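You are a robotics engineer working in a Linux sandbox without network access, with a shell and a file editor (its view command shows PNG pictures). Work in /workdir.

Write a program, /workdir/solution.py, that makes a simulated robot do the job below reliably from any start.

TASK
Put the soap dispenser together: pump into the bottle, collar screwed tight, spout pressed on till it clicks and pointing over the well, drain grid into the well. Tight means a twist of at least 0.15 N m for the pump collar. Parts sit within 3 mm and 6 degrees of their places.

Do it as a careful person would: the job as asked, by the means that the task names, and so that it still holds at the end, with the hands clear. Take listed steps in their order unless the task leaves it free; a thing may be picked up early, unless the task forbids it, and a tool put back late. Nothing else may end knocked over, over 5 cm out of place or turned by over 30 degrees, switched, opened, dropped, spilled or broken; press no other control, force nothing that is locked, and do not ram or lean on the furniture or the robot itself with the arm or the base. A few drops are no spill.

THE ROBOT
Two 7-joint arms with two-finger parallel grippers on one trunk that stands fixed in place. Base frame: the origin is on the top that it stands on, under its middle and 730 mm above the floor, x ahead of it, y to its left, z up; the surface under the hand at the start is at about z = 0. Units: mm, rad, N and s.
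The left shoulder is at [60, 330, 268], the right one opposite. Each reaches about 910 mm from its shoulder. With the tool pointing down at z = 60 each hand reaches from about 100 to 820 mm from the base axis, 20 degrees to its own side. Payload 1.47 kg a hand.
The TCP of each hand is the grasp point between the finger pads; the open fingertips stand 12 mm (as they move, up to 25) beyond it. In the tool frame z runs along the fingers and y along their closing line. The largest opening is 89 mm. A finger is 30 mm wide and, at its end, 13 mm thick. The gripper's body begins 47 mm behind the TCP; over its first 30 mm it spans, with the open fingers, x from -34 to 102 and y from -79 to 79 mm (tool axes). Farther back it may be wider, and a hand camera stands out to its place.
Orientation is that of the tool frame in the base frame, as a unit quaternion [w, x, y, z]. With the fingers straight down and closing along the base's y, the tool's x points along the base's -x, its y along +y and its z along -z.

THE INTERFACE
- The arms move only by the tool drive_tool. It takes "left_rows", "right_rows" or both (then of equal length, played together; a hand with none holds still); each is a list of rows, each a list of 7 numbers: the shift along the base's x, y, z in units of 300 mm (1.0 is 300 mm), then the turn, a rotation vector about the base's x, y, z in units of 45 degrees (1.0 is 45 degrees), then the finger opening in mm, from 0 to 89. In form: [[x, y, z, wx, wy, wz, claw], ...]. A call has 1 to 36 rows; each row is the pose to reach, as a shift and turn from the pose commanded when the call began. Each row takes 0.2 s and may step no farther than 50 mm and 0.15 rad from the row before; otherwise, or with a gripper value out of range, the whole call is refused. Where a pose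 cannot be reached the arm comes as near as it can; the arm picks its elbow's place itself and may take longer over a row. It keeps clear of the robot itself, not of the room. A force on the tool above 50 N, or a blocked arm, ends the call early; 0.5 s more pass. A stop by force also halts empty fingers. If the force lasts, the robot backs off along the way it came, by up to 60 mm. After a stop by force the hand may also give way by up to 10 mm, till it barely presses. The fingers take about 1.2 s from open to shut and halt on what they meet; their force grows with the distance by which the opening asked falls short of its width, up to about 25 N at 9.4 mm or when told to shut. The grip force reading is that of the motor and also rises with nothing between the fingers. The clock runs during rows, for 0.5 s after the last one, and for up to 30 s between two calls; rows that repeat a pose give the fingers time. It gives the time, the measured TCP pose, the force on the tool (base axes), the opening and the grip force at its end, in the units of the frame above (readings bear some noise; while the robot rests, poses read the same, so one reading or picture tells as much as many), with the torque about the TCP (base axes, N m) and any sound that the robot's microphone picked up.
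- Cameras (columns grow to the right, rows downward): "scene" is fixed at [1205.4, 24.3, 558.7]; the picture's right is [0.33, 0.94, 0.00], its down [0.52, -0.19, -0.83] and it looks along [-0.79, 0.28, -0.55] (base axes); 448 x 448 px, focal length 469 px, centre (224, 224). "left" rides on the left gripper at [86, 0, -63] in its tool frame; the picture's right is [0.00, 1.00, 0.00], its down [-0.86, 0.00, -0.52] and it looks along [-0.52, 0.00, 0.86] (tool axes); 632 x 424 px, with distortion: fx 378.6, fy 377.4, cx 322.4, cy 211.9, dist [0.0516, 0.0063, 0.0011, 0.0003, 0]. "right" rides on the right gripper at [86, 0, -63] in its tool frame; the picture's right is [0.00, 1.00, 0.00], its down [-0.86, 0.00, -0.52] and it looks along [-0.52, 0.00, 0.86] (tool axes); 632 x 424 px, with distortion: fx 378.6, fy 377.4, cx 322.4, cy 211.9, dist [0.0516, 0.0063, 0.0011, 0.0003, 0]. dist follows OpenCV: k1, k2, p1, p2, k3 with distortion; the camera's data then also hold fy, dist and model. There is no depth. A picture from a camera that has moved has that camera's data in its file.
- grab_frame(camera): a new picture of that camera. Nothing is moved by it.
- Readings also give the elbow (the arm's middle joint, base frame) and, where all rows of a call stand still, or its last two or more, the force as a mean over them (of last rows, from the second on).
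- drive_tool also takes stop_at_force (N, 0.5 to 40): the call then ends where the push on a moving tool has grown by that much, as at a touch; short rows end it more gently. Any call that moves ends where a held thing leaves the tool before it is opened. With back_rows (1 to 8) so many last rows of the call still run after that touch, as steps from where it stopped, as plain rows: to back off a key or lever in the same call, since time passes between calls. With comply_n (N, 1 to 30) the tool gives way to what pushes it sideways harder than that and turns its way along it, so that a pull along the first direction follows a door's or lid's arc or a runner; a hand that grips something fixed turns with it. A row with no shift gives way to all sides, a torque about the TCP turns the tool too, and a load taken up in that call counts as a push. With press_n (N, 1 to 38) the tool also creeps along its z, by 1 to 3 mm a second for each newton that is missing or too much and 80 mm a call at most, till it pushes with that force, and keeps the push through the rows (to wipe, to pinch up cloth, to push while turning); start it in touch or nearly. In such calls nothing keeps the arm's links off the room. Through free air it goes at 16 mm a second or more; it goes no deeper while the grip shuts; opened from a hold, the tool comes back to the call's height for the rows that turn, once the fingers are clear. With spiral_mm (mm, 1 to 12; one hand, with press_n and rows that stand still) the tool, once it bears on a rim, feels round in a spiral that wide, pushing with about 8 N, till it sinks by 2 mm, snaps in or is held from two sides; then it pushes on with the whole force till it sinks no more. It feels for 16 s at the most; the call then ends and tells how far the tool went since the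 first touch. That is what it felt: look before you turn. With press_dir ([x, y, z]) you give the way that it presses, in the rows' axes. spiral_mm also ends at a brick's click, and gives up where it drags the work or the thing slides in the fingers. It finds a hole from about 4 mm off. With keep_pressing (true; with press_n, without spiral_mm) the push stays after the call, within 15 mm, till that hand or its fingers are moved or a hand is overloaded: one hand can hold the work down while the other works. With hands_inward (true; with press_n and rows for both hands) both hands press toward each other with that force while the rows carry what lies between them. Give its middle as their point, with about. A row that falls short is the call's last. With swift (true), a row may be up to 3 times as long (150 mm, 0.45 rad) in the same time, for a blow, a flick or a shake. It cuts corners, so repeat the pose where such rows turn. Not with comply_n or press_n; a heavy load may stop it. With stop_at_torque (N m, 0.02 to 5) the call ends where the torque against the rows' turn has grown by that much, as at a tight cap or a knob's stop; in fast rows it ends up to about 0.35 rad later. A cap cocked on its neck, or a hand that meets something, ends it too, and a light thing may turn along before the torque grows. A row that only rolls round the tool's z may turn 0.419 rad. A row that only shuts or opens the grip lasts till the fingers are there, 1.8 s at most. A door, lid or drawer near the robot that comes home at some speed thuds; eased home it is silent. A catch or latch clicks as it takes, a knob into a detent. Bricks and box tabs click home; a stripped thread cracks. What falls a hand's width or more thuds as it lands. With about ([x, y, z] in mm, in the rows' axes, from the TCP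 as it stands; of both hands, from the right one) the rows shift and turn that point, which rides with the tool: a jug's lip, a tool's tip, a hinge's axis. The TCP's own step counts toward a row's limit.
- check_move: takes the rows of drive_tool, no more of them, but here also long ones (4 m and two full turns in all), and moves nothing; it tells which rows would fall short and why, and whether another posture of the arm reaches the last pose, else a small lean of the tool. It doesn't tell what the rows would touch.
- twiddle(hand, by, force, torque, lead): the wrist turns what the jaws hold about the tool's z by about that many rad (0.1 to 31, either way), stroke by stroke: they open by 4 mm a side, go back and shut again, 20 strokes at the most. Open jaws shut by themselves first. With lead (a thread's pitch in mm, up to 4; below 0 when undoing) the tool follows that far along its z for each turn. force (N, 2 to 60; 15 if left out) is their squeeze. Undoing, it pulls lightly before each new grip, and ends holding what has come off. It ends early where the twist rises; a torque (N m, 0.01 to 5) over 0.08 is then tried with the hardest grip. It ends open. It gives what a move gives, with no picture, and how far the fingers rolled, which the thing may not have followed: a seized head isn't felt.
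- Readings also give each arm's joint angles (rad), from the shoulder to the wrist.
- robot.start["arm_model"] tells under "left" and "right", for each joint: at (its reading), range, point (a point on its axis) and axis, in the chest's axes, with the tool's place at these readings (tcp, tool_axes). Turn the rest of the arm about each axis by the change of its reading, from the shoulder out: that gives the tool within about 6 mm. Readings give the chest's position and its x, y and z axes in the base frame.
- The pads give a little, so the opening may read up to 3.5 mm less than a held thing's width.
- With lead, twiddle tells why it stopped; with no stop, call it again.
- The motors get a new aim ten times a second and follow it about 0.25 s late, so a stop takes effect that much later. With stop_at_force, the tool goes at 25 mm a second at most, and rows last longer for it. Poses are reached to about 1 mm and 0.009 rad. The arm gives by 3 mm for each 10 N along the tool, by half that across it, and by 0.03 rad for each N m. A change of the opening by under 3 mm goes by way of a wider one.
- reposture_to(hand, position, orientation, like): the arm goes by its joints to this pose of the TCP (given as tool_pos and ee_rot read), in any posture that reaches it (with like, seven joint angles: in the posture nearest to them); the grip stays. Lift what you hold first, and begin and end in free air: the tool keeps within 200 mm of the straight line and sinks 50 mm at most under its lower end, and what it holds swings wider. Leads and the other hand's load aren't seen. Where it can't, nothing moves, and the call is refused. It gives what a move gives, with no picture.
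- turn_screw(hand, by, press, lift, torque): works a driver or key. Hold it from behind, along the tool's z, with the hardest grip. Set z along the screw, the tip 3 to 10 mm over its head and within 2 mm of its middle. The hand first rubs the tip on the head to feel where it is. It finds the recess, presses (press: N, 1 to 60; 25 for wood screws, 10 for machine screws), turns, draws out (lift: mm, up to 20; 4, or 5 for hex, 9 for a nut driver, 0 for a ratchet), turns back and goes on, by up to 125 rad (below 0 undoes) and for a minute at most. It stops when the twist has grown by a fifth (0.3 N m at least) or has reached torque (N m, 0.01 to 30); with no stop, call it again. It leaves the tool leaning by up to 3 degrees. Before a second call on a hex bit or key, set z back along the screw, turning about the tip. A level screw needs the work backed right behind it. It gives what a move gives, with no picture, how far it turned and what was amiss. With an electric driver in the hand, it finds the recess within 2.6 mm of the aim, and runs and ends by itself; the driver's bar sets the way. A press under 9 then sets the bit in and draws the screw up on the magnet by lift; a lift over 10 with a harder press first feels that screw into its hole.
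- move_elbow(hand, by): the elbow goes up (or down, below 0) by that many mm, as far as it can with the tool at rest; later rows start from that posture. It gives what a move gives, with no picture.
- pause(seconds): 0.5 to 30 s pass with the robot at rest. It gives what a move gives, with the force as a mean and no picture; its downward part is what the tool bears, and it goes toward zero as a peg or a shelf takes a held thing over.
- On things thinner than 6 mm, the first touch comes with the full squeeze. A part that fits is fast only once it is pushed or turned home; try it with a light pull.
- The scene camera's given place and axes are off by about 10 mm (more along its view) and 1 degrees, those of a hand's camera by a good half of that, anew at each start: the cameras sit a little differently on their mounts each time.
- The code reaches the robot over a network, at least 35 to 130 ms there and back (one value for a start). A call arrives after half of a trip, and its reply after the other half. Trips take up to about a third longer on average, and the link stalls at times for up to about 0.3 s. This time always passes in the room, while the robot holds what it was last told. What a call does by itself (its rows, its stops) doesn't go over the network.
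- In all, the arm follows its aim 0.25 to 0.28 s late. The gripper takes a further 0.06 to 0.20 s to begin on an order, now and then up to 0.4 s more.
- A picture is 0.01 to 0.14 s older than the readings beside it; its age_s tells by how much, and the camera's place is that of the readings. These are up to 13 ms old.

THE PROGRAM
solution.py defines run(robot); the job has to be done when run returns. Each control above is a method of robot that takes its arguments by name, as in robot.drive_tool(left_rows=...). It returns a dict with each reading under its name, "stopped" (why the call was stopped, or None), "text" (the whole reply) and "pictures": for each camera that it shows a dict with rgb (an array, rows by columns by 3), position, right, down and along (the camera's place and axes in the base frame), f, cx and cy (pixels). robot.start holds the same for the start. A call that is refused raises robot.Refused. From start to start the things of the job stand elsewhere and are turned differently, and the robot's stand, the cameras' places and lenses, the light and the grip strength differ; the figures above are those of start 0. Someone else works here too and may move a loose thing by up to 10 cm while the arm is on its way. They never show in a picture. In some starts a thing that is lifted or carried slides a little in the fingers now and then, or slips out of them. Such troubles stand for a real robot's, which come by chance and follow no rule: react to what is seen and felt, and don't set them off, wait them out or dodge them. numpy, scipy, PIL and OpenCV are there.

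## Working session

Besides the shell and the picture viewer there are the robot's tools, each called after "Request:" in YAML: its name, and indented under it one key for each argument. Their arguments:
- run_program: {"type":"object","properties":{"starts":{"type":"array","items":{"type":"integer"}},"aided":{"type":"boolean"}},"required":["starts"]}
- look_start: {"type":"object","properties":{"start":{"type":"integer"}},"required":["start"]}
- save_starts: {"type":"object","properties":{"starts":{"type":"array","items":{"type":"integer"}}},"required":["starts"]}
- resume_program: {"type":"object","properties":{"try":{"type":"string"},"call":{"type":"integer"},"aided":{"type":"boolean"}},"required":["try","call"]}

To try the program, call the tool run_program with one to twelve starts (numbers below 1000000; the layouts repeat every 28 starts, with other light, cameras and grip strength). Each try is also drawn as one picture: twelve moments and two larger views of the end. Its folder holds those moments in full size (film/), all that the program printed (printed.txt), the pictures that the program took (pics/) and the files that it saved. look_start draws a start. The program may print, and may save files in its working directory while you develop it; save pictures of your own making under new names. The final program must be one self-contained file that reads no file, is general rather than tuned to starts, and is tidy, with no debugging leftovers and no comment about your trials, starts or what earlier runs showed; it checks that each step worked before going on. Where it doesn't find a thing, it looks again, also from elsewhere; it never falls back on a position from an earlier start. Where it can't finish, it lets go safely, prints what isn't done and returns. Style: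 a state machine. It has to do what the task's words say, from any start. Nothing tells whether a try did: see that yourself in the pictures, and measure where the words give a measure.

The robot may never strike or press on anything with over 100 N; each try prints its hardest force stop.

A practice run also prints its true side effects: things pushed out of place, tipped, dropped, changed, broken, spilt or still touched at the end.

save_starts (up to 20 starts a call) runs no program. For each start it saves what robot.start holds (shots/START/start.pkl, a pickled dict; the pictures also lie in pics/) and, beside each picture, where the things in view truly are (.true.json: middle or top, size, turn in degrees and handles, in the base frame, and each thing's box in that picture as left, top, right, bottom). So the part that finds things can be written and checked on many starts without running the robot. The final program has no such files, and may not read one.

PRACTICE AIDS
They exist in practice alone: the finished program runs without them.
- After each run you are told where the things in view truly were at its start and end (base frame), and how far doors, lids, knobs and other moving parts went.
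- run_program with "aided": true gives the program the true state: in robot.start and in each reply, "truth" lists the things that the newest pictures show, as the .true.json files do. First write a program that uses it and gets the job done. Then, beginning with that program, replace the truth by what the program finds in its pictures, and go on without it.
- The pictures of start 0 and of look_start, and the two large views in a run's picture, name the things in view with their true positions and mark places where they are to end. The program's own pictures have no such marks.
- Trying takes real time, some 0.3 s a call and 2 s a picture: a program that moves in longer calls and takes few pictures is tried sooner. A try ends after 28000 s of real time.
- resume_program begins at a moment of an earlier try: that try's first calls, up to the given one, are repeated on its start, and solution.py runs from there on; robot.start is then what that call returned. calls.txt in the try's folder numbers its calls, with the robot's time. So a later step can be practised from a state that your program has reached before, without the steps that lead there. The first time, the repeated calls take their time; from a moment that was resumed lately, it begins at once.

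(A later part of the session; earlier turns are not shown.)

```bash
cd /workdir; cat dev/src/c_vision.py
```

```text
# ---------------------------------------------------------------------------- pictures

ON_TABLE = (30, 30, 0, 0, 0, 30)
ANYHOW = (20, 20, 8, 12, 12, 20)
MOUNT_DOUBT = (6, 6, 8, 0.6, 0.6, 0.6)
FAINTEST = 2.5      # the least step in colour that counts as an edge
CELL = 8
CELL_XS = np.arange(400, 900, CELL)
CELLS = box(CELL_XS, np.arange(-250, 750, CELL), [0])


def grown(mask, pixels):
    return cv2.dilate(mask, np.ones((2 * pixels + 1, 2 * pixels + 1), np.uint8))


class View:
    """A picture of the hand camera, with the camera's and the tool's place."""

    def __init__(self, picture, tool, gap, mount):
        self.rgb = cv2.GaussianBlur(np.asarray(picture["rgb"], np.float32), (0, 0), 0.7)
        self.size = np.array(self.rgb.shape[1::-1])
        axes = np.array([picture["right"], picture["down"], picture["along"]], float).T
        self.given = Pose(picture["position"], Rotation.from_matrix(axes).as_matrix())
        self.focal = np.array([picture["f"], picture.get("fy", picture["f"])])
        self.centre = np.array([picture["cx"], picture["cy"]])
        self.lens = np.array(picture.get("dist", np.zeros(5)), float)
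        self.tool, self.gap = tool, gap
        self.remount(mount)

    def remount(self, mount):
        self.eye = self.given @ mount
        self.aim = self.eye.p - self.eye.R[:, 2] * self.eye.p[2] / self.eye.R[2, 2]     # on the table
        self.fingers = self.silhouette([self.tool @ box(*b) for b in finger_boxes(self.gap)])

    def pixels(self, local):
        """Pixels of points given in the camera's frame."""
        x, y = np.clip(local[:, :2] / np.maximum(local[:, 2:], 1.0), -2.5, 2.5).T
        k1, k2, p1, p2, _ = self.lens
        r = x * x + y * y
        gain = 1 + k1 * r + k2 * r * r
        bent = np.c_[x * gain + 2 * p1 * x * y + p2 * (r + 2 * x * x),
                     y * gain + 2 * p2 * x * y + p1 * (r + 2 * y * y)]
        return bent * self.focal + self.centre

    def project(self, points):
        return self.pixels(self.eye.inv() @ points)

    def inside(self, pixels, margin=0):
        return ((pixels >= margin) & (pixels <= self.size - 1 - margin)).all(-1)

    def read(self, image, pixels):
        """The image's values at the pixels, which are rows by columns by 2."""
        where = np.ascontiguousarray(pixels, np.float32)
        return cv2.remap(image, where, None, cv2.INTER_LINEAR, borderMode=cv2.BORDER_REPLICATE)

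    def silhouette(self, solids):
        mask = np.zeros(self.rgb.shape[:2], np.uint8)
        for solid in solids:
            corners = np.round(self.project(solid) * 8).astype(np.int32)
            cv2.fillConvexPoly(mask, cv2.convexHull(corners), 1, shift=3)
        return mask

    def colours(self):
        """For each colour the pixels that a thing of it may show, with the table taken as white."""
        grey = self.rgb.mean(2)
        low, high = np.percentile(grey, [55, 90])
        white = np.median(self.rgb[(grey >= low) & (grey <= high)], axis=0)
        red, green, blue = np.moveaxis(self.rgb / white, 2, 0)
        light = (red + green + blue) / 3
        warm, yellow = (red - green) / (light + 0.1), (green - blue) / (light + 0.1)
        plain = (np.abs(warm) < 0.07) & (np.abs(yellow) < 0.1)
        masks = {"teal": (warm < -0.06) & (yellow > -0.1), "wood": (warm > 0.1) & (yellow > 0.12),
                 "black": plain & (light < 0.5), "pale": plain & (light > 0.5), "metal": plain & (light > 0.3)}
        return {colour: mask.astype(np.uint8) for colour, mask in masks.items()}

    def table(self):
        """The part of the picture that the smooth, pale table top spans."""
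        grey = self.rgb.mean(2)
        grain = cv2.blur(np.abs(cv2.blur(grey, (3, 3)) - cv2.blur(grey, (7, 7))), (11, 11))
        pale = self.colours["pale"] > 0
        smooth = pale & (grain < 2 * np.percentile(grain[pale], 25))
        patches, _ = cv2.findContours(smooth.astype(np.uint8), cv2.RETR_EXTERNAL, cv2.CHAIN_APPROX_SIMPLE)
        patches = [patch for patch in patches if cv2.contourArea(patch) > 2500]
        mask = np.zeros(grey.shape, np.uint8)
        if patches:
            cv2.fillConvexPoly(mask, cv2.convexHull(np.vstack(patches)), 1)
        return grown(mask, 14)

    def bare(self):
        """Where the picture shows the table with nothing on it."""
        grey = cv2.GaussianBlur(self.rgb.mean(2), (0, 0), 1.2)
        rough = cv2.morphologyEx(grey, cv2.MORPH_GRADIENT, np.ones((3, 3), np.uint8)) > 9
        return self.colours["pale"] & self.table & (1 - grown(rough.astype(np.uint8) | self.fingers, 4))

    def covered(self, mask, pixels):
        u, v = np.clip(np.round(pixels), 0, self.size - 1).astype(int).T
        return mask[v, u] > 0


def along_loop(points, pixels, spacing):
    """Evenly spaced points on a closed line, and the line's normals in the picture."""
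    steps = np.roll(pixels, -1, 0) - pixels
    lengths = np.linalg.norm(steps, axis=1) + 1e-9
    ends = np.r_[0, np.cumsum(lengths)]
    marks = np.arange(spacing / 2, ends[-1], spacing)
    side = np.searchsorted(ends, marks) - 1
    share = ((marks - ends[side]) / lengths[side])[:, None]
    spots = points[side] * (1 - share) + np.roll(points, -1, 0)[side] * share
    return spots, steps[side, ::-1] * [1, -1] / lengths[side, None]


def model_edges(shape, project, eye, spacing):
    """Points on the outlines and creases that are seen from the eye, in the shape's frame."""
    found = []
    for solid in shape.outlined:
        pixels = project(solid)
        hull = cv2.convexHull(pixels.astype(np.float32), returnPoints=False)[:, 0]
        found.append(along_loop(solid[hull], pixels[hull], spacing))
    outline_count = sum(len(points) for points, _ in found)
    found += [along_loop(crease, project(crease), spacing) for crease in shape.creases]
    points, normals = (np.vstack(column) for column in zip(*found))
    outline = np.arange(len(points)) < outline_count
    seen = ~shape.hides(points, eye)
    return points[seen], normals[seen], outline[seen]


class Edges:
    """A shape's edges as a view should show them, and the steps in the picture near them."""

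    def __init__(self, view, shape, pose, others, reach):
        self.view = view
        eye = view.eye.p
        points, normals, outline = model_edges(
            shape, lambda p: view.project(pose @ p), pose.inv() @ eye, spacing=3)
        placed = pose @ points
        pixels = view.project(placed)
        outmost = outline & ~view.covered(view.silhouette([pose @ s for s in shape.outlined]), pixels + 2.5 * normals)
        wanted = outmost | ~outline | (shape.colour != "teal")
        for other, where in others:
            if np.linalg.norm(where.p - pose.p) < 260:
                wanted[wanted] = ~other.hides(where.inv() @ placed[wanted], where.inv() @ eye, -0.5)
        usable = wanted & view.inside(pixels, 4) & ~view.covered(grown(view.fingers, 3), pixels)
        self.tolerance = max(1.2, 0.55 * view.focal[0] / np.linalg.norm(pose @ shape.middle - eye))
        self.share_in_view = usable.sum() / max(wanted.sum(), 1)
        self.points, self.normals, self.pixels = points[usable], normals[usable], pixels[usable]
        self.just_inside = (pixels - 3 * normals)[usable & outmost]
        if usable.any():
            self.offsets, self.strengths = self.steps(reach)
        else:
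            self.offsets = self.strengths = np.zeros((0, 3))

    def steps(self, reach):
        """The three clearest steps in colour across each edge point; the even slope of a shadow does not count."""
        offsets = np.arange(-reach - 1.0, reach + 1.1, 0.5)
        line = self.pixels[:, None] + offsets[None, :, None] * self.normals[:, None]
        sideways = self.normals[:, None, ::-1] * [1, -1]
        profile = sum(self.view.read(self.view.rgb, line + k * sideways) for k in range(-2, 3)) / 5
        slope = np.linalg.norm(profile[:, 2:] - profile[:, :-2], axis=2)
        before, here, after = slope[:, :-2], slope[:, 1:-1], slope[:, 2:]
        peaks = np.where((here > before) & (here >= after), here - slope.min(1, keepdims=True), 0)
        exact = offsets[2:-2] + 0.25 * (before - after) / np.minimum(before - 2 * here + after, -1e-6)
        best = np.argsort(-peaks, axis=1)[:, :3]
        return np.take_along_axis(exact, best, 1), np.take_along_axis(peaks, best, 1)

    def shift(self, pose, eye):
        """How far each edge point moves across its edge with the shape and the camera so placed."""
        pixels = self.view.pixels(eye.inv() @ pose @ self.points)
        return ((pixels - self.pixels) * self.normals).sum(1)

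    def match(self, shift, scale):
        """Each point's distance from its likeliest step, and the trust in that."""
        misses = self.offsets - shift[:, None]
        trust = self.strengths ** 2 / (self.strengths ** 2 + FAINTEST ** 2) / (1 + (misses / scale) ** 2)
        best = (trust * self.strengths ** 0.2).argmax(1)[:, None]
        return np.take_along_axis(misses, best, 1)[:, 0], np.take_along_axis(trust, best, 1)[:, 0]

    def support(self):
        """The share of the edge points that the picture bears out."""
        hits = ((np.abs(self.offsets) < self.tolerance) & (self.strengths > FAINTEST)).any(1)
        return hits.sum() / max(len(hits), 25)


def fit(views, shape, pose, doubt, others=(), reaches=(7, 4, 2), closing=None, mount=None):
    """Moves the shape until its edges lie on those of the pictures.

    doubt is how far it may be off along and about the axes (0 holds it): those of the base or,
    given the fingers' closing line, y along that and z along the shape's own. With a mount the
    camera's seat on the hand is fitted too. Gives the pose and the mount.
    """
    doubts = np.r_[doubt, MOUNT_DOUBT if mount else np.zeros(6)].astype(float)
    free = np.nonzero(doubts)[0]
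    axes = np.eye(3)
    if closing is not None:
        across = np.cross(closing, pose.R[:, 2])
        axes = np.c_[across, np.cross(pose.R[:, 2], across), pose.R[:, 2]]
    axes = np.kron(np.eye(2), axes)

    def placed(values):
        seat = mount and mount.nudged(values[6:])
        return pose.nudged(axes @ values[:6]), seat

    def shifts(edges, values):
        where, seat = placed(values)
        return [e.shift(where, e.view.given @ seat if seat else e.view.eye) for e in edges]

    values = np.zeros(12)
    for reach in reaches:
        edges = [Edges(view, shape, placed(values)[0], others, reach) for view in views]
        now = np.concatenate(shifts(edges, values))
        slopes = np.array([np.concatenate(shifts(edges, values + 0.01 * np.eye(12)[k])) - now
                           for k in free]).T / 0.01
        for scale in reach * np.array([0.6, 0.45, 0.35, 0.25]):
            matches = [e.match(s, scale) for e, s in zip(edges, shifts(edges, values))]
            misses, trust = (np.concatenate(column) for column in zip(*matches))
            weighted = slopes.T * trust / max(scale, 1.0) ** 2
            stiffness = 1 / doubts[free] ** 2
            values[free] += np.linalg.solve(weighted @ slopes + np.diag(stiffness),
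                                            weighted @ misses - stiffness * values[free])
        if mount:
            for view in views:
                view.remount(placed(values)[1])
    return placed(values)


def credit(view, shape, pose, others=(), share=0.25):
    """How well the view shows the shape at that pose, from 0 to 1; that share of it has to be in view."""
    edges = Edges(view, shape, pose, others, 3)
    colour = view.covered(view.colours[shape.colour], edges.just_inside).sum() / max(len(edges.just_inside), 1)
    return edges.support() * min(1.0, colour / 0.5) * min(1.0, edges.share_in_view / share)


def scored_fit(views, shape, start, doubt, others, share=0.25, reaches=(7, 4, 2), closing=None):
    """The credit and the pose of a fit from that start."""
    pose, _ = fit(views, shape, start, doubt, others, reaches, closing)
    return np.mean([credit(view, shape, pose, others, share) for view in views]), pose


def best_of(fits):
    return max(fits, key=first_of, default=(0.0, None))


def best_fit(views, shape, starts, doubt, others, share=0.25):
    """The credit and the pose of the best of the fits from these starts."""
    def tried(start, reaches=(7, 4, 2)):
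        return scored_fit(views, shape, start, doubt, others, share, reaches)

    if not starts:
        return 0.0, None
    score, pose = best_of(map(tried, starts))
    if score < 0.9:
        score, pose = best_of([(score, pose), tried(starts[0], (2, 2, 2)), tried(starts[0], (14, 8, 4, 2))])
    return best_of([(score, pose)] + [tried(pose @ alike, (2, 1.5)) for alike in shape.alikes])


def overlaps(shape, pose, others):
    """Whether the thing, so placed, would reach into the table or into one of the others."""
    points = pose @ shape.cloud
    return points[:, 2].min() < -3 or any(
        min(other.height(where.inv() @ points).min(), shape.height(pose.inv() @ where @ other.cloud).min()) < -3
        for other, where in others if np.linalg.norm(where.p - pose.p) < 260)


def fit_askew(views, shape, starts, others):
    """Like best_fit, for a thing that may lean anyhow on the others, though not reach into them."""
    def tried(start):
        score, pose = scored_fit(views, shape, start, ANYHOW, others, reaches=(14, 8, 4, 2))
        return score - 0.25 * overlaps(shape, pose, others), pose

    fits = list(map(tried, starts))
    for count in (3, 2, 1):
        fits.sort(key=first_of, reverse=True)
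        fits += [tried(pose.nudged(np.r_[0, 0, 0, way * axis]))
                 for _, pose in fits[:count] for axis in np.eye(3) for way in (-10, 10)]
    return best_of(fits)


def fit_in_hand(view, shape, known, others):
    """The credit and the pose of a held part: the known pose, unless it has clearly slid, swung or rolled."""
    pads, closing = view.tool @ (0, 0, pad_middle(view.gap)), view.tool.R[:, 1]
    rolls = bool(shape.period)

    def held(pose):
        return touches_pads(view.tool.inv() @ pose @ shape.cloud, view.gap)

    def slid(start, reaches=(14, 7, 4, 2)):
        score, pose = scored_fit([view], shape, start, (4, 1, 4, 0.5, 8, 4 * rolls), others, 0.25, reaches, closing)
        return held(pose) * score - 0.002 * np.linalg.norm(known.step_to(pose)), pose

    kept = scored_fit([view], shape, known, (0.2, 0.2, 0.2, 0.1, 0.2, 0.2 * rolls), others, closing=closing)
    if kept[0] > 0.78:
        return kept
    starts = [Pose(pads + view.tool.R[:, 0] * aside, spin(swing * closing)) @ known.shifted(-pads - drop * UP)
              for aside in (0, -7, 7) for drop in (0, 6, 12, 18) for swing in (0, -12, 12, -25, 25, -40, 40, -55, 55)]
    starts += [known @ Pose(R=turn("z", yaw)) for yaw in (-12, -6, 6, 12) if shape is SPOUT]
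    moved = best_of([slid(start) for start in starts if held(start)]
                    + [slid(known.shifted(-drop * UP), (5, 3, 2)) for drop in range(0, 19, 2)])
    moved = best_of([moved] + [slid(moved[1] @ alike, (2, 1.5)) for alike in shape.alikes])
    return moved if moved[0] > kept[0] + 0.12 else kept


def direction_maps(view, allowed, xs, ys, z):
    """For eight directions, where the picture laid out on the plane at z has an edge across it."""
    cell = xs[1] - xs[0]
    plane = np.stack(np.broadcast_arrays(xs[None, :], ys[:, None], z), axis=-1)
    pixels = view.project(plane.reshape(-1, 3)).reshape(len(ys), len(xs), 2)
    blur = 0.4 * cell * view.focal[0] / max(view.eye.p[2] - z, 50)
    flat = view.read(cv2.GaussianBlur(view.rgb, (0, 0), blur), pixels)
    slope = (cv2.Sobel(flat, -1, 1, 0) + 1j * cv2.Sobel(flat, -1, 0, 1)) / 4
    tensor = (slope ** 2).sum(2)
    field = tensor / (np.abs(tensor) + 14.0 ** 2) * view.read(allowed, pixels) * view.inside(pixels, 2)
    answers = [np.maximum((field * np.exp(-1j * np.pi * k / 4)).real, 0).astype(np.float32) for k in range(8)]
    maps = np.array([cv2.blur(cv2.dilate(answer ** 2, np.ones((2, 2))), (2, 2), anchor=(0, 0)) for answer in answers])
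    return maps - 0.7 * maps.mean(0)


def candidates(view, shape, rest, centre, span, others, count=5):
    """The likeliest poses of a shape that rests so, within span (x, y) of the centre."""
    extent = np.linalg.norm((rest @ shape.corners)[:, :2], axis=1).max()
    cell = np.clip(extent / 36, 1.5, 3.0)
    margin = int(extent / cell) + 2
    xs, ys = (c + cell * np.arange(-int(s / cell) - margin, int(s / cell) + margin + 1) for c, s in zip(centre, span))

    def from_above(points):
        points = rest @ points
        return points[:, :2] * 400 / (400 - points[:, 2:])

    points, normals, _ = model_edges(shape, from_above, rest.inv() @ (400 * UP), spacing=cell)
    chosen = np.linspace(0, len(points) - 1, 90).astype(int)
    points, across = rest @ points[chosen], np.degrees(np.arctan2(*normals[chosen].T[::-1]))
    levels = np.round(points[:, 2] / 6)
    taken = view.silhouette([where @ solid for other, where in others for solid in other.solids]) | view.fingers
    allowed = grown(view.colours[shape.colour], 3) & (1 - grown(taken, 3))
    if shape.colour not in ("teal", "wood"):
        allowed &= view.table
    maps = {level: direction_maps(view, allowed.astype(np.float32), xs, ys, points[levels == level, 2].mean())
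            for level in set(levels)}
    period = shape.period if abs(rest.R[2, 2]) > 0.999 else 360
    rows, columns = len(ys) - 2 * margin, len(xs) - 2 * margin
    best, best_yaw = np.zeros((2, rows, columns), np.float32)
    for yaw in np.arange(0, max(period, 1), 5):
        score = np.zeros_like(best)
        cells = np.round((points @ turn("z", yaw).T)[:, :2] / cell).astype(int) + margin
        for (i, j), level, direction in zip(cells, levels, np.round((across + yaw) / 22.5).astype(int) % 8):
            score += maps[level][direction, j:j + rows, i:i + columns]
        best_yaw[score > best] = yaw
        best = np.maximum(best, score)
    peaks = np.argwhere((best == cv2.dilate(best, np.ones((7, 7)))) & (best > 0.08 * len(points)))
    peaks = sorted(peaks, key=lambda peak: -best[tuple(peak)])[:count]
    return [Pose((xs[i + margin], ys[j + margin], 0), turn("z", best_yaw[j, i])) @ rest for j, i in peaks]


def bare_cells(view):
    """Which cells of the table's map the view shows with nothing on them."""
    pixels = view.project(CELLS)
    return view.inside(pixels) & view.covered(view.bare, pixels)


def free_spots(bare, cloud):
    """Places on the table that have room round them: it was seen bare, and none of the cloud is there now."""
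    free = bare & (cKDTree(cloud[:, :2]).query(CELLS[:, :2])[0] > CELL)
    free = cv2.morphologyEx(free.reshape(len(CELL_XS), -1).astype(np.uint8), cv2.MORPH_CLOSE, np.ones((3, 3)))
    room = cv2.distanceTransform(np.pad(free, 1), cv2.DIST_L2, 5)[1:-1, 1:-1].ravel() * CELL
    return CELLS[room > min(65, 0.9 * room.max())]
```

```bash
cd /workdir; cat dev/src/d_arm.py dev/src/e_plan.py
```

```text
# ---------------------------------------------------------------------------- the arm

OPEN = 89.0
SHOULDER = np.array([60.0, 330.0, 268.0])
PARKED = (330.0, -480.0, 430.0)
CAMERA = np.array([86.0, 0.0, -64.0])
SIGHT = np.array([-0.517, 0.0, 0.856])
DOWN = np.diag([1.0, -1.0, -1.0])


class Setback(Exception):
    """A step did not work out."""


def aimed(heading, lean=0.0, side=0.0):
    """Tool axes: fingers down, the camera on the side of heading, leaning toward it by lean."""
    return turn("z", heading) @ turn("x", side) @ turn("y", -lean) @ DOWN


def swing_of(R):
    """The rotation vector that takes the fingers from straight down to their direction."""
    axis = np.cross(-UP, R[:, 2])
    return axis / (np.linalg.norm(axis) + 1e-9) * np.degrees(np.arccos(np.clip(-R[2, 2], -1, 1)))


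def heading_of(R):
    return Pose(R=spin(-swing_of(R)) @ R).yaw


def viewpoint(target, heading, lean, distance):
    """The tool's pose from which the camera looks at the target from that distance."""
    R = aimed(heading, lean)
    return Pose(target - R @ (CAMERA + distance * SIGHT), R)


def between(start, end, share):
    """A pose on the way; the wrist rolls through heading 0, never across its end stop."""
    def mixed(first, last):
        return first + share * (last - first)

    swing, heading = mixed(swing_of(start.R), swing_of(end.R)), mixed(heading_of(start.R), heading_of(end.R))
    return Pose(mixed(start.p, end.p), spin(swing) @ aimed(heading))


def line(start, end, step):
    """Poses from start to end that lie at most step apart."""
    angle = np.linalg.norm(swing_of(end.R) - swing_of(start.R)) + abs(heading_of(end.R) - heading_of(start.R))
    count = max(1, int(np.ceil(max(np.linalg.norm(end.p - start.p) / step, angle / 6))))
    return [between(start, end, k / count) for k in range(1, count + 1)]


def tool_pose(reply, hand):
    axes = Rotation.from_quat(np.roll(reply[hand + "_ee_rot"], -1)).as_matrix()
    return Pose(reply[hand + "_tool_pos"], axes)


def row(origin, pose, opening):
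    step = origin.step_to(pose)
    return [*(step[:3] / 300).tolist(), *(step[3:] / 45).tolist(), float(opening)]


class Arm:
    """The left arm and its camera. tool is the measured pose, aim the commanded one."""

    def __init__(self, robot):
        self.robot = robot
        self.mount = Pose()
        self.opening = OPEN
        self.clicked = False    # whether the last that was heard of the spout was its snap
        self.take(robot.start)
        self.aim = self.tool

    def take(self, reply):
        self.reply = reply
        self.tool = tool_pose(reply, "left")
        self.gap = reply["left_finger_gap"]
        self.joints = reply["left_joint angles"]
        self.force = np.array(reply.get("left_mean force", reply["left_contact_force"]))
        for sound in re.findall("snap|pop", "".join(re.findall("heard:.*", reply["text"]))):
            self.clicked = sound == "snap"
        return reply

    def reposture(self, pose):
        """Goes to the pose with the elbow up and the wrist in the middle of its range."""
        quaternion = np.roll(Rotation.from_matrix(pose.R).as_quat(), 1)
        self.take(self.robot.reposture_to(hand="left", position=pose.p.tolist(),
                                          orientation=quaternion.tolist(), like=[0, 0.3, 0, 1.5, 0, 1.2, 0]))
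        self.aim = pose

    def play(self, poses, **options):
        """Runs through the poses, one a row. Gives why it was stopped, or None."""
        while poses:
            count = 1
            while count < min(len(poses), 36) and np.linalg.norm(self.aim.step_to(poses[count])[3:]) < 170:
                count += 1
            batch, poses = poses[:count], poses[count:]
            rows = [row(self.aim, pose, self.opening) for pose in batch]
            reply = self.take(self.robot.drive_tool(left_rows=rows, **options))
            stopped = reply["stopped"] or ("out of reach" if "out of reach" in reply["text"] else None)
            self.aim = self.tool if stopped else batch[-1]
            if stopped:
                return stopped
        return None

    def go(self, *stops, step=30.0, hold=2, **options):
        poses = []
        for stop in stops:
            poses += line(poses[-1] if poses else self.aim, stop, step)
        return self.play(poses + poses[-1:] * hold, **options)

    def move(self, *stops, **options):
        """Like go, where nothing should be in the way."""
        stopped = self.go(*stops, **options)
        if stopped:
            raise Setback("the arm was stopped: " + stopped.split(": ")[-1].split(";")[0])

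    def approach(self, goal, step=5.0):
        """Goes gently to the goal and makes up for what the arm falls short of it."""
        self.move(goal, step=step, stop_at_force=4.5)
        for _ in range(2):
            miss = self.tool.step_to(goal)
            if np.linalg.norm(miss[:3]) < 0.9 and np.linalg.norm(miss[3:]) < 0.8:
                break
            self.move(self.aim.nudged(0.7 * miss), step=3)
        self.aim = between(goal, self.tool, 0.3)

    def sink(self, depth, force, step=1.0):
        """Feels its way straight down. True if it met that force."""
        return bool(self.go(self.aim.shifted(-depth * UP), step=step, hold=1, stop_at_force=force))

    def set_fingers(self, opening):
        self.opening = opening
        self.play([self.aim] * 3)

    def twiddle(self, turns, torque):
        """Screws on what is between the fingers. True if the twist rose to the torque."""
        reply = self.take(self.robot.twiddle(hand="left", by=2 * np.pi * turns, force=20, torque=torque, lead=PITCH))
        self.aim, self.opening = self.tool, self.gap
        roll = -np.degrees(self.joints[6])
        shares = np.linspace(0, 1, int(abs(roll) / 7) + 2)
        self.play([self.aim.nudged(np.r_[0, 0, 0, roll * share * UP]) for share in shares])
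        return "twist" in (reply["stopped"] or "")

    def park_right(self):
        """Lifts the right hand out of the left one's way."""
        start = tool_pose(self.robot.start, "right")
        raised, parked = Pose((*start.p[:2], PARKED[2]), start.R), Pose(PARKED, start.R)
        poses = line(start, raised, 30) + line(raised, parked, 30)
        self.take(self.robot.drive_tool(right_rows=[row(start, pose, OPEN) for pose in poses]))

    def look(self):
        picture = self.robot.grab_frame(camera="left")["pictures"]["left"]
        return View(picture, self.tool, self.gap, self.mount)



# ---------------------------------------------------------------------------- planning

STRETCH = 643.0
PLAY = 12.0         # how much wider than a part the fingers are opened
HAND_BOXES = [((-29, 29), (-52, 52), (-62, -47)), ((-35, 35), (-52, 52), (-80, -62)),
              ((-38, 38), (-52, 52), (-185, -80)), ((-60, 60), (-60, 60), (-300, -185)),
              ((-57, -30), (-16, 16), (-124, -80)), ((72, 111), (-23, 23), (-105, -62)),
              ((30, 95), (-23, 23), (-130, -85)), ((-8, 8), (-88, 88), (-92, -42))]
HAND_CORNERS = np.vstack([box(*b) for b in HAND_BOXES])
POSTURES = np.array([aimed(0, lean, side) for lean in range(-36, 57, 4) for side in range(-48, 49, 4)])


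@dataclasses.dataclass(frozen=True, eq=False)
class Handle:
    """Where fingers can hold a part: they close along the frame's y, or anyhow across its z if it is round."""

    frame: Pose
    width: float
    round: bool


@dataclasses.dataclass(frozen=True, eq=False)
class Part:
    """A part to be fitted, and how it is held and put in its place."""

    shape: Shape
    seat: Pose          # its place when let go, in the dispenser's frame
    entry: float        # how far above that place it first may touch
    snug: float         # how far above that place the fit gets close
    floor: float        # the height on it that the fingertips stay above
    width: float
    lift: float         # how far it has to rise to come free
    lean: float         # the hand's preferred lean
    skews: tuple        # how far the closing line may turn from its y; () if it is round
    lies: tuple         # the ways it can lie on the table, the best first
    handles: tuple      # where it can be held for laying it down elsewhere

    @property
    def name(self):
        return self.shape.name

    def resting(self, R):
        """Its pose on the table with these axes and with its middle over the origin."""
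        return Pose((*-R[:2] @ self.shape.middle, -(self.shape.corners @ R[2]).min()), R)

    def rests(self):
        return [self.resting(R) for R in self.lies]

    def leanings(self):
        """Poses that it can only keep against something."""
        return [self.resting(turn(axis, angle) @ R) for R in self.lies for axis in "xy" for angle in (-50, -25, 25, 50)]

    def holds(self):
        """The tool's poses, in the part's frame, that suit fitting it, each with its cost, the cheapest first."""
        if self.skews:
            headings = [(half + skew, abs(skew) + half / 20) for half in (0, 180) for skew in self.skews]
        else:
            headings = [(heading, 0) for heading in range(0, 360, 10)]
        sides = (0, -3, 3, -6, 6) if self.skews else (0,)
        options = itertools.product(headings, range(-52, 53, 4), sides, (0, -6, 6))
        return sorted(((cost + abs(lean - self.lean) + 6 * abs(side) + 3 * abs(offset),
                        self.hold(aimed(heading, lean, side), offset))
                       for (heading, cost), lean, side, offset in options), key=first_of)

    def hold(self, R, offset=0.0):
        """The tool's pose, in the part's frame, with these axes and as low as the fingertips may go."""
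        rise = 2.5 + 8 * abs(R[2, 2]) + 16 * abs(R[2, 0]) + offset * R[2, 0] + (self.width / 2 + 10) * abs(R[2, 1])
        return Pose((self.floor + rise) * UP - R @ (offset, 0, pad_middle(self.width)), R)


UPRIGHT, OVERTURNED = np.eye(3), turn("x", 180)
PARTS = (
    Part(PUMP, seat=Pose((NECK_X, 0, NECK_TOP - FLANGE)), entry=FLANGE, snug=38, floor=FLANGE + 2, width=14,
         lift=102, lean=8, skews=(), lies=(turn("y", 83.7),),
         handles=(Handle(Pose((0, 0, 70)), 16, True), Handle(Pose((0, 0, 112)), 14, True))),
    Part(COLLAR, seat=Pose((NECK_X, 0, 103)), entry=45, snug=9, floor=0, width=36,
         lift=12, lean=0, skews=(), lies=(UPRIGHT, turn("y", 90), OVERTURNED),
         handles=(Handle(Pose((0, 0, 7)), 36, True), Handle(Pose((0, 0, 8.5), turn("x", 90)), 17, False))),
    Part(SPOUT, seat=Pose((NECK_X, 0, 138)), entry=10, snug=10, floor=0, width=26,
         lift=12, lean=0, skews=(0, -12, 12, -22, 22),
         lies=(UPRIGHT, turn("xy", (90, 9.7)), turn("xy", (-90, 9.7)), OVERTURNED),
         handles=(Handle(Pose((0, 0, 11)), 26, True), Handle(Pose((32, 0, 18), turn("y", 90)), 7, True))),
    Part(GRID, seat=Pose((WELL_X, 0, WELL_FLOOR)), entry=30, snug=30, floor=DECK - 1, width=22,
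         lift=12, lean=-20, skews=(0,), lies=(UPRIGHT, turn("x", 134), turn("y", 155.4), OVERTURNED),
         handles=(Handle(Pose((0, 0, 24)), 22, False),
                  *(Handle(Pose((x, 0, 6)), 64, False) for x in (-36, 0, 36)),
                  *(Handle(Pose((0, y, 6), turn("x", 90)), 12, False) for y in (-27, 27)))),
)


def cloud_of(things):
    return np.vstack([np.zeros((0, 3))] + [pose @ shape.cloud for shape, pose in things])


def stretch(tool):
    """How far the wrist is from the shoulder with the tool so."""
    flange = tool @ (0, 0, -247) - SHOULDER
    along = flange @ tool.R[:, 2]
    return np.hypot(along, np.sqrt(flange @ flange - along ** 2) - 76)


def azimuth(point):
    return np.degrees(np.arctan2(*(point - SHOULDER)[1::-1]))


def within_reach(tool):
    """The pose, with the fingers leaning outward as far as is needed to reach it."""
    axis = turn("z", azimuth(tool.p)) @ [0, -2, 0]
    for _ in range(25):
        if stretch(tool) > STRETCH - 8:
            tool = tool.nudged(np.r_[0, 0, 0, axis])
    return tool


@functools.cache
def tip_corners(width):
    """The corners of the fingertips as they close on a thing of that width."""
    outer = (width + PLAY) / 2 + 13
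    return box((-16, 16), (-outer, outer), [fingertip(width)])


def clearance(tool, opening, cloud, load=None, deftness=1):
    """The distance, up to 20, of the hand and its load from the cloud and, but for the fingers, from the table.

    That of the fingertips, whose place is known best, counts deftness times.
    """
    inner, tip = opening / 2, fingertip(opening)
    boxes = [((-16, 16), (inner, inner + 14), (-30, tip)), ((-16, 16), (inner, inner + 31), (-60, tip - 45)), *HAND_BOXES]
    corners = HAND_CORNERS
    if load is not None:
        extent = np.vstack([load, load * (1, -1, 1)])
        boxes.append(np.c_[extent.min(0) - 7, extent.max(0) + 7])
        corners = np.vstack([corners, load])
    low, high = np.moveaxis(np.array(boxes, float), 2, 0)
    local = tool.inv() @ cloud
    local[:, 1] = np.abs(local[:, 1])
    local = local[((local > low.min(0) - 20) & (local < high.max(0) + 20)).all(1), None]
    beyond = np.maximum(np.maximum(low - local, local - high), 0)
    distances = np.sqrt(np.einsum("ijk,ijk->ij", beyond, beyond).min(0, initial=400))
    return min(deftness * distances[0], *distances[1:], (tool @ corners)[:, 2].min())


def strain(tools, width, cloud, play=PLAY):
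    """How awkward these poses of the tool are; infinite if one can't be taken."""
    reach = max(stretch(tool) for tool in tools)
    roll = max(abs(wrap(heading_of(tool.R) - azimuth(tool.p))) for tool in tools)
    if reach > STRETCH or roll > 140:
        return np.inf
    room = 20
    for tool in tools:
        room = min(room, clearance(tool, width + play, cloud, deftness=3))
        if room < 3.5:
            return np.inf
    return max(reach - STRETCH + 20, 0) + max(roll - 100, 0) / 2 + roll / 20 + 0.4 * max(15 - room, 0) ** 2


def vantage(point, heading, things):
    """The tool's pose for a close look at the point from that side, past the things or else from far above."""
    cloud = cloud_of(things)
    for lean, distance in itertools.product((0, 15, 45, 30), range(180, 400, 20)):
        tool = within_reach(viewpoint(point, heading, lean, distance))
        hidden = any(shape.hides(pose.inv() @ [point], pose.inv() @ tool @ CAMERA)[0] for shape, pose in things)
        if not hidden and clearance(tool, OPEN, cloud) > 19:
            break
    return tool


def way_down(shape, tool):
    """The poses from which the hand looks at a thing on its way to this grasp."""
    near = tool @ Pose((0, 0, -45 if shape is PUMP else -27))
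    return [within_reach(near.shifted(45 * UP)), within_reach(near)]


def way_up(part, tool):
    """The poses by which the hand lifts a part from this grasp."""
    free = tool.shifted(part.lift * UP)
    return [free, within_reach(free.shifted(25 * UP)), within_reach(free.shifted(50 * UP))]


def way_in(part, tool, dispenser):
    """The poses by which the held part comes to its place, from that place upward; the grid passes the nozzle."""
    hover = tool.shifted((part.entry + 10) * UP)
    return [tool, hover, hover.shifted(dispenser.R @ (35 if part.shape is GRID else 0, 0, 18))]


def grasp_strain(part, tool, width, cloud, failed):
    """How awkward it is to take the part with this pose of the tool."""
    if (tool.R[2, 2] > -0.55 or stretch(tool) > STRETCH or (tool @ tip_corners(width))[:, 2].min() < 1
            or any(np.linalg.norm(tool.step_to(other)) < 15 for other in failed)
            or strain([tool], width, cloud) == np.inf):
        return np.inf
    return strain([tool, *way_down(part.shape, tool), *way_up(part, tool)], width, cloud)


def best_seat(part, grip, dispenser, cloud):
    """The cost and the pose of the part's place, turned as suits the hand that holds it so."""
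    seats = [dispenser @ part.seat @ Pose(R=turn("z", yaw)) for yaw in np.arange(0, 360, part.shape.period or 15)]
    return min(((strain(way_in(part, seat @ grip.inv(), dispenser), part.width, cloud), seat) for seat in seats),
               key=first_of)


def squared(part, grip):
    """The grip once the pads have centred the part and set its axis along their faces."""
    pads = np.array([0, 0, pad_middle(part.width)])
    axis = grip.R[:, 2]
    grip = Pose(pads, spin(np.degrees(np.cross(axis, axis * (1, 0, 1))))) @ grip.shifted(-pads)
    return grip.shifted((0, -grip.p[1], 0))


def best_grasp(part, pose, dispenser, cloud, failed):
    """The easiest pose of the tool from which the part can be lifted and fitted, or None."""
    best, lowest, seat_costs = None, np.inf, {}
    for cost, hold in part.holds:
        if cost >= lowest:
            break
        cost += grasp_strain(part, pose @ hold, part.width, cloud, failed)
        if cost < lowest:
            grip = squared(part, hold.inv())
            key = tuple(np.round(grip.R.ravel() if part.skews else grip.R[:, 2], 2))
            if key not in seat_costs:
                seat_costs[key] = best_seat(part, grip, dispenser, cloud)[0]
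            cost += seat_costs[key]
        if cost < lowest:
            best, lowest = pose @ hold, cost
    return best


def best_posture(part, grip, width, rank=0):
    """The cost and the pose of the tool that leaves the held part over the origin, as near its best rest as may be."""
    ups = POSTURES[:, 2]
    bottom = (grip @ part.shape.corners @ ups.T).min(0)
    hand = np.minimum((tip_corners(width) @ ups.T).min(0) - 1, (HAND_CORNERS @ ups.T).min(0) - 4)
    middle = grip @ part.shape.middle
    amiss = np.abs(np.degrees(np.arccos(np.clip(ups @ grip.R[:, 2], -1, 1))) - part.rests[0].tilt)
    lean = np.degrees(np.arccos(-ups[:, 2]))
    costs = 2 * amiss + 0.3 * lean + (ups @ middle - bottom) + 100 * np.maximum(bottom - hand, 0)
    best = costs.argsort()[rank]
    R = POSTURES[best]
    return costs[best], Pose((*-R[:2] @ middle, -min(bottom[best], hand[best])), R)


def handle_grasps(part, pose):
    """Poses of the tool at the part's handles, with the fingertips clear of what it lies on, and the widths."""
    support = max((pose @ part.shape.corners)[:, 2].min(), 0)
    for handle in part.handles:
        for roll, pitch in itertools.product(range(0, 360, 12 if handle.round else 180), range(0, 360, 6)):
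            pads = pose @ handle.frame @ Pose(R=turn("yz", (pitch, roll)))
            if pads.R[2, 2] < -0.55:
                tool = pads @ Pose((0, 0, -pad_middle(handle.width)))
                upward = pads.R[2] * (1, 0, 1)
                wanting = support + 2 - (tool @ tip_corners(handle.width))[:, 2].min()
                shift = upward / (upward @ upward) * max(wanting, 0)
                if shift[2] > (-9 if handle.width > 20 else -6):
                    yield tool @ Pose(shift), handle.width


def best_handle(part, pose, cloud, failed):
    """The pose of the tool and the width by which the part is best moved and righted, or None."""
    own = pose @ part.shape.cloud
    options = [(best_posture(part, tool.inv() @ pose, width)[0] + 0.5 * np.linalg.norm(swing_of(tool.R)), tool, width)
               for tool, width in handle_grasps(part, pose) if clearance(tool, width + 5, own) > 0.5]
    best, lowest = None, np.inf
    for cost, tool, width in sorted(options, key=first_of):
        if cost >= lowest:
            break
        cost += grasp_strain(part, tool, width, cloud, failed) / 2
        if cost < lowest:
            best, lowest = (tool, width), cost
    return best


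def best_release(part, grip, width, spots, cloud, near):
    """The pose of the tool that lays the held part down with room round it and its top toward the robot."""
    room = cKDTree(cloud[:, :2]).query(spots[:, :2])[0]
    reach = np.linalg.norm((spots - SHOULDER)[:, :2], axis=1)
    costs = np.maximum(130 - room, 0) + np.abs(reach - 590) / 2 + np.linalg.norm((spots - near)[:, :2], axis=1) / 8
    for rank in (0, 5, 20, 60, 150, 300):
        _, posture = best_posture(part, grip, width, rank)
        options = []
        for number, heading in itertools.product(costs.argsort()[:240:10], range(-140, 141, 20)):
            tool = Pose(spots[number], turn("z", heading)) @ posture
            outward = turn("z", azimuth(tool.p))[:, 0] @ (tool @ grip).R[:, 2]
            way = [tool, within_reach(tool.shifted(50 * UP)), within_reach(tool @ Pose((0, 0, -35)))]
            options.append((costs[number] + 40 * outward + strain(way, width, cloud), tool))
        cost, tool = min(options, key=first_of, default=(np.inf, None))
        if cost < np.inf:
            return tool
    raise Setback("there is no room to lay the %s down" % part.name)


def open_shifts(shape, pose, others, band, lengths):
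    """The level shifts by which a thing meets no other one, and does not leave that band of x."""
    own, x = pose @ shape.cloud, (pose @ shape.middle)[0]
    raised = own[own[:, 2] > own[:, 2].min() + 3]
    for length, way in itertools.product(lengths, range(0, 360, 15)):
        shift = length * turn("z", way)[:, 0]
        swept = np.vstack([raised + share * shift for share in np.linspace(0.15, 1, 6)])
        if (min(band[0], x) <= x + shift[0] <= max(band[1], x)
                and all(other.height(where.inv() @ swept).min() > -1 for other, where in others)):
            yield shift


def holder_grasp(holder, shift, cloud):
    """The pose of the tool from which the holder is best moved by that shift, or None."""
    options = []
    for quarter, lean in itertools.product(range(0, 360, 90), range(-24, 25, 8)):
        tool = holder @ Pose((0, 0, HOLDER_TOP - 12), aimed(quarter, lean))
        ends = (tool, tool.shifted(shift))
        options.append((abs(lean) + strain([*ends, *(pose for end in ends for pose in way_down(HOLDER, end))],
                                           HOLDER_WIDTH, cloud), tool))
    cost, tool = min(options, key=first_of)
    return tool if cost < np.inf else None


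def best_holder_place(part, pose, holder, others, band):
    """Where the holder is to go so that the part can be taken, or None; others are all things but these two."""
    cloud, things = cloud_of(others), [*others, (part.shape, pose)]
    own = cKDTree((pose @ part.shape.cloud)[:, :2])
    shifts = sorted(open_shifts(HOLDER, holder, things, band, (40, 70, 100)),
                    key=lambda shift: 0.3 * np.linalg.norm(shift) - own.query((holder.p + shift)[:2])[0])
    for shift in [shift for shift in shifts if holder_grasp(holder, shift, cloud)][:3]:
        if best_handle(part, pose, np.vstack([cloud, holder.shifted(shift) @ HOLDER.cloud]), ()):
            return holder.shifted(shift)
    return None


def drag_way(part, pose, shift, cloud):
    """The first and the last pose of the shut hand that draws the part along by its top, or None."""
    own = pose @ part.shape.cloud
    top = own[own[:, 2] > own[:, 2].max() - 2].mean(0)
    for lean, side in sorted(itertools.product(range(-45, 46, 15), repeat=2), key=np.linalg.norm):
        options = []
        for heading in range(-160, 161, 20):
            R = aimed(heading, lean, side)
            first = Pose(top - R @ (-11 * np.sign(lean), 0, fingertip(0)), R)
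            ends = (first, first.shifted(shift))
            way = [*ends, *(tool for end in ends for tool in way_down(part.shape, end))]
            options.append((strain(way, 0, cloud, play=0), ends))
        cost, ends = min(options, key=first_of)
        if cost < 45:
            return ends
    return None


def best_drag(part, pose, others, band):
    """The way of the drag after which the part can be taken or else has most room, or None."""
    own, cloud = pose @ part.shape.cloud, cloud_of(others)
    if own[:, 2].min() > WELL_FLOOR + 5:
        return None
    walls = cKDTree(cloud[cloud[:, 2] > own[:, 2].min() + 3, :2])
    shifts = sorted(open_shifts(part.shape, pose, others, band, (12, 25, 50, 80)),
                    key=lambda shift: 0.1 * shift[0] - min(walls.query((own + shift)[:, :2])[0].min(), 50))[:12]
    takable = (shift for shift in shifts[::2] if best_handle(part, pose.shifted(shift), cloud, ()))
    return next(filter(None, (drag_way(part, pose, shift, cloud) for shift in itertools.chain(takable, shifts[:2]))), None)
```

```bash
cd /workdir; sed -n 1,290p dev/src/f_job.py
```

```text
# ---------------------------------------------------------------------------- the job

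OVERVIEWS = [viewpoint(np.array([x, y, 0.0]), heading, lean, distance) for x, y, heading, lean, distance in (
    (660, 360, 0, 22, 400), (660, 100, 0, 22, 400), (690, 230, 0, 30, 320), (660, -60, -30, 25, 360),
    (660, 540, 20, 25, 360), (500, 460, 0, 15, 400), (500, 120, 0, 15, 400))]
SPAN = (170, 280)       # how far from its middle an overview is searched
SEEN, LIKELY, SURE = 0.6, 0.7, 0.8  # the credit needed where a thing is expected, in two views, and in one
MOST_SETBACKS = 18
COLLAR_DOWN = 94.0


class Job:
    """The state machine: each state is a method that returns the next one."""

    def __init__(self, robot):
        self.arm = Arm(robot)
        self.todo = list(PARTS)
        self.loose = {}         # shape: its pose in the base frame
        self.fitted = {}        # shape: its pose in the dispenser's frame
        self.missing = set()    # things that were not where they had been
        self.dropped = set()    # parts that may lie anyhow
        self.bare = np.zeros(len(CELLS), bool)      # where the table has been seen with nothing on it
        self.failed = []        # grasps that did not work out
        self.grip = None        # the held part's pose in the tool's frame
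        self.width = 0.0        # its width between the pads
        self.errand = None      # the state that takes the held part on
        self.seat = None        # where it is to go, in the dispenser's frame
        self.last_seen = None   # where a dropped part left the fingers
        self.holder_home = None     # where the holder stood, if it has been moved out of the way
        self.way_back = []      # the poses by which the hand gets clear of where it is
        self.screwings = 0
        self.tight = False
        self.setbacks = 0
        self.setbacks_in_hand = 0

    def run(self):
        state = self.prepare
        while state and self.setbacks < MOST_SETBACKS + 4:
            try:
                state = state()
            except (Setback, self.arm.robot.Refused) as trouble:
                self.note(trouble)
                state = self.recover
        if self.grip:
            self.abandon()
        if self.todo:
            print("Not done:", ", ".join(part.name for part in self.todo))

    def note(self, trouble):
        print("Setback:", trouble)
        self.setbacks += 1

    # ------------------------------------------------------------ what is known

    @property
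    def part(self):
        return self.todo[0]

    @property
    def dispenser(self):
        return self.loose[DISPENSER]

    def others(self, shape=None):
        """All known things but this one and the held one, each as shape and pose."""
        things = list(self.loose.items()) + [(s, self.dispenser @ pose) for s, pose in self.fitted.items()]
        return [(s, pose) for s, pose in things if s is not shape]

    def spots(self):
        return free_spots(self.bare, cloud_of(self.others()))

    def blockers(self, shape):
        held = [(self.part.shape, self.arm.tool @ self.grip)] if self.grip else []
        return self.others(shape) + held

    def refresh(self, views, shape):
        """Measures a loose thing anew."""
        known = self.loose[shape]
        doubt = ON_TABLE if shape.period or known.tilt > 10 else (30, 30, 0, 0, 0, 0)
        score, pose = best_fit(views, shape, [known], doubt, self.blockers(shape), share=0.15)
        if score < SURE + 0.05:
            starts = [known.nudged(np.r_[x, y, 0, 0, 0, yaw]) for x, y, yaw in box((-4, 4), (-4, 4), (-3, 3))]
            score, pose = best_of([(score, pose), best_fit(views, shape, starts, doubt, self.blockers(shape), 0.15)])
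        if score < (SEEN if np.linalg.norm(known.step_to(pose)) < 8 else SURE):
            self.missing.add(shape)
            raise Setback("the %s is not where it was" % shape.name)
        self.loose[shape] = pose

    def measure_grip(self, view):
        """Measures how the part lies in the fingers."""
        score, pose = fit_in_hand(view, self.part.shape, view.tool @ self.grip, self.others())
        if score < SEEN - 0.1:
            raise Setback("the %s is not seen in the fingers" % self.part.name)
        self.grip = view.tool.inv() @ pose

    def sits_right(self, views, part):
        """Measures a part on the dispenser."""
        shape, threaded = part.shape, part.shape is COLLAR and self.screwings > 0
        starts = [self.fitted[shape] @ Pose((0, 0, z), turn("z", yaw))
                  for z in (0, -5, 5, -10) for yaw in ((0, -8, 8) if shape is SPOUT else (0,))]
        doubt = (2, 2, 3, 2, 2, 10 if shape.period else 0)
        score, pose = best_fit(views, shape, [self.dispenser @ start for start in starts], doubt, self.others(shape))
        if score < SEEN:
            if not threaded:
                self.lose(shape, self.dispenser @ self.fitted.pop(shape).p)
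            raise Setback("the %s is not seen on the dispenser" % shape.name)
        pose = self.fitted[shape] = self.dispenser.inv() @ pose
        shift = pose.p - part.seat.p
        angle = max(pose.tilt, abs(wrap(pose.yaw, shape.period)) if shape.period else 0)
        placed = np.linalg.norm(shift[:2]) < 2.3 and shift[2] < 3.3 and angle < 4
        return threaded or (placed and (self.arm.clicked or shape is not SPOUT))

    def lose(self, shape, place):
        self.dropped.add(shape)
        self.last_seen = place

    def homes(self):
        """The poses of the next part if it has dropped straight into its place, or back into the holder."""
        return [self.dispenser @ self.part.seat] + [self.loose[HOLDER] @ IN_HOLDER] * (self.part.shape is PUMP)

    def guesses(self, view, centre, span, rests):
        """Poses at which the view may show the next part near the centre, wherever it fell, resting in these ways."""
        shape, poses = self.part.shape, []
        small = shape in (COLLAR, SPOUT)
        perch = self.loose[HOLDER] @ (0, 0, HOLDER_TOP) if small else self.dispenser @ (WELL_X, 0, WELL_RIM)
        places = [(centre * (1, 1, 0), span, self.others()), (perch, (30, 30) if small else (50, 50), ()),
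                  (self.dispenser @ (WELL_X, 0, WELL_FLOOR), (50, 50), ())]
        for (place, extent, others), rest in itertools.product(places, rests):
            if (np.abs(place - centre)[:2] < np.add(span, extent)).all():
                poses += candidates(view, shape, rest.shifted(place[2] * UP), place, extent, others, count=3)
        if shape is COLLAR:
            poses += [pose @ Pose(2 * shape.middle, OVERTURNED) for pose in poses if abs(pose.tilt - 90) < 45]
        return [pose for pose in poses if (np.abs(pose @ shape.middle - centre)[:2] < np.add(span, 5)).all()]

    def leads(self, view, rests):
        """The places in an overview that look most like the next part, resting in these ways."""
        shape = self.part.shape
        fits = [scored_fit([view], shape, start, ON_TABLE, self.others(), share=0.5)
                for start in self.homes() + self.guesses(view, view.aim, SPAN, rests)]
        return [pose @ shape.middle for score, pose in sorted(fits, key=first_of, reverse=True)[:6] if score > 0.47]

    def identify(self, views, lead):
        """The credit and the pose of the next part near that point, lying flat or else leaning on something."""
        shape, others = self.part.shape, self.others()

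        def starts(rests):
            poses = [pose for view in views for pose in self.guesses(view, lead, (45, 45), rests)]
            return sorted(poses, key=lambda pose: -sum(credit(view, shape, pose, others) for view in views))[:24]

        flats = [fit(views, shape, start, ON_TABLE, others)[0] for start in starts(self.part.rests)]
        flats = [pose for pose in flats if not overlaps(shape, pose, others)]
        flat = best_fit(views, shape, flats + self.homes(), ON_TABLE, others)
        if flat[0] > LIKELY:
            return flat
        askew = fit_askew(views, shape, flats[:8] + starts(self.part.leanings), others)
        return askew if askew[0] > flat[0] + 0.08 else flat

    # ------------------------------------------------------------ moves

    def travel(self, goal):
        """Out of where it is, up as far as is needed, across, and down to the goal."""
        arm = self.arm
        self.back_off()
        cloud = cloud_of(self.others())
        load = self.grip @ self.part.shape.corners if self.grip else None
        for level in range(100 if self.grip else 200, 400, 10):
            ends = [within_reach(Pose((*pose.p[:2], max(pose.p[2], level)), pose.R)) for pose in (arm.aim, goal)]
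            if all(clearance(pose, max(arm.gap, arm.opening), cloud, load) > 17 for pose in line(*ends, 20)):
                break
        arm.move(*ends)
        if ends[1].p[2] > goal.p[2] + 1:
            arm.move(goal, step=5, stop_at_force=5)

    def back_off(self):
        way, self.way_back = [pose for pose in self.way_back if pose.p[2] > self.arm.aim.p[2] + 1], []
        if way:
            self.arm.move(*way, step=10)

    def look_from(self, tool):
        self.back_off()
        if not self.grip:
            self.arm.opening = OPEN
        self.travel(tool)
        return self.arm.look()

    def look_round(self, point):
        """Two close views of the point from different sides."""
        return [self.look_from(vantage(point, azimuth(point) + side, self.others())) for side in (-50, 50)]

    def look_at_dispenser(self):
        """Two views from the side and from the well's end, by which it is measured anew."""
        target, yaw = self.dispenser @ (-10, 0, 85), self.dispenser.yaw
        headings = sorted((wrap(yaw - 90, 180), wrap(yaw) if abs(wrap(yaw)) < 125 else wrap(yaw + 180)),
                          key=lambda heading: abs(heading - heading_of(self.arm.aim.R)))
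        views = [self.look_from(within_reach(viewpoint(target, heading, 8, 230))) for heading in headings]
        self.refresh(views, DISPENSER)
        return views

    def take(self, shape, tool):
        """Comes down to this grasp, measuring the thing anew on the way, and closes the fingers on it."""
        arm, hold = self.arm, self.loose[shape].inv() @ tool
        self.back_off()
        arm.opening = self.width + PLAY
        self.travel(way_down(shape, tool)[0])
        self.refresh([arm.look()], shape)
        self.way_back = way_down(shape, self.loose[shape] @ hold)[::-1]
        arm.move(self.way_back[0], step=5, stop_at_force=4)
        self.refresh([arm.look()], shape)
        arm.approach(self.loose[shape] @ hold)
        arm.set_fingers(0)
        if abs(arm.gap - self.width) > 3.5:
            self.let_go()
            raise Setback("the fingers did not close on the " + shape.name)

    def move_holder(self, place):
        """Carries the holder, just clear of the table, to that place."""
        arm = self.arm
        tool = holder_grasp(self.loose[HOLDER], place.p - self.loose[HOLDER].p, cloud_of(self.others(HOLDER)))
        if not tool:
            raise Setback("there is no room to take the holder")
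        self.width = HOLDER_WIDTH
        self.take(HOLDER, tool)
        hold, raised = arm.tool.inv() @ self.loose[HOLDER], arm.aim.shifted(3 * UP)
        if not arm.go(raised, raised.shifted(place.p - self.loose[HOLDER].p), step=4, stop_at_force=8):
            arm.sink(8, force=4)
        self.loose[HOLDER] = Pose((arm.tool @ hold).p * (1, 1, 0), self.loose[HOLDER].R)
        self.let_go()
        self.way_back = way_down(HOLDER, arm.aim)[::-1]

    def drag(self, way):
        """Draws the next part along the table with the shut fingertips pressed on its top."""
        arm, shape = self.arm, self.part.shape
        if not way:
            raise Setback("there is no room to take the " + shape.name)
        first, last = way
        self.back_off()
        arm.opening = 0
        self.travel(way_down(shape, first)[0])
        self.way_back = way_down(shape, first)[::-1]
        self.lose(shape, last @ (0, 0, fingertip(0)))
        arm.move(self.way_back[0], first.shifted(6 * UP), step=4, stop_at_force=4)
        arm.sink(14, force=2.5)
        arm.go(arm.aim.shifted(last.p - first.p), step=4, press_n=4, press_dir=(-UP).tolist())
        arm.aim = arm.tool
        self.way_back = way_down(shape, arm.aim)[::-1]

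    def let_go(self):
        self.grip = None
        self.arm.aim = self.arm.tool
        self.arm.set_fingers(self.width + PLAY)

    def abandon(self):
        """Sets the held part gently on whatever is under it, and lifts the hand."""
        self.arm.sink(self.arm.tool.p[2], force=3, step=5)
        self.let_go()
        self.arm.go(self.arm.aim.shifted(100 * UP), step=5, stop_at_force=10)

    # ------------------------------------------------------------ states: finding things

    def prepare(self):
        self.arm.park_right()
        self.arm.reposture(OVERVIEWS[0])
        return self.calibrate

    def calibrate(self):
        """Finds the camera's true seat on the hand from views of the dispenser."""
        for overview in OVERVIEWS:
            views = [self.look_from(overview)]
            starts = candidates(views[0], DISPENSER, Pose(), views[0].aim, SPAN, ())
            score, pose = best_fit(views, DISPENSER, starts, (30, 30, 10, 1, 1, 30), (), share=0.5)
            if score > LIKELY:
                break
        else:
            raise Setback("the dispenser was not found")
        pose, mount = Pose(pose.p * (1, 1, 0), turn("z", pose.yaw)), Pose()
        for x, z, heading, lean, distance in ((0, 50, -90, 15, 300), (-30, 70, -85, 0, 240), (-30, 70, 0, 0, 240),
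                                              (-30, 70, 85, 0, 240), (0, 50, 90, 15, 300)):
            views.append(self.look_from(within_reach(viewpoint(pose @ (x, 0, z), heading, lean, distance))))
            views[-1].remount(mount)
            pose, mount = fit(views, DISPENSER, pose, ON_TABLE, reaches=(22, 14, 8, 4), mount=mount)
        pose, mount = fit(views, DISPENSER, pose, ON_TABLE, reaches=(4, 3, 2, 2), mount=mount)
        if min(credit(view, DISPENSER, pose) for view in views) < SEEN + 0.1:
            raise Setback("the views of the dispenser don't agree")
        self.arm.mount, self.loose[DISPENSER] = mount, pose
        return self.survey

    def survey(self):
        """Finds the things that stand on the table, and the free places between them."""
        arm, current = self.arm, self.part.shape if self.todo else None
```

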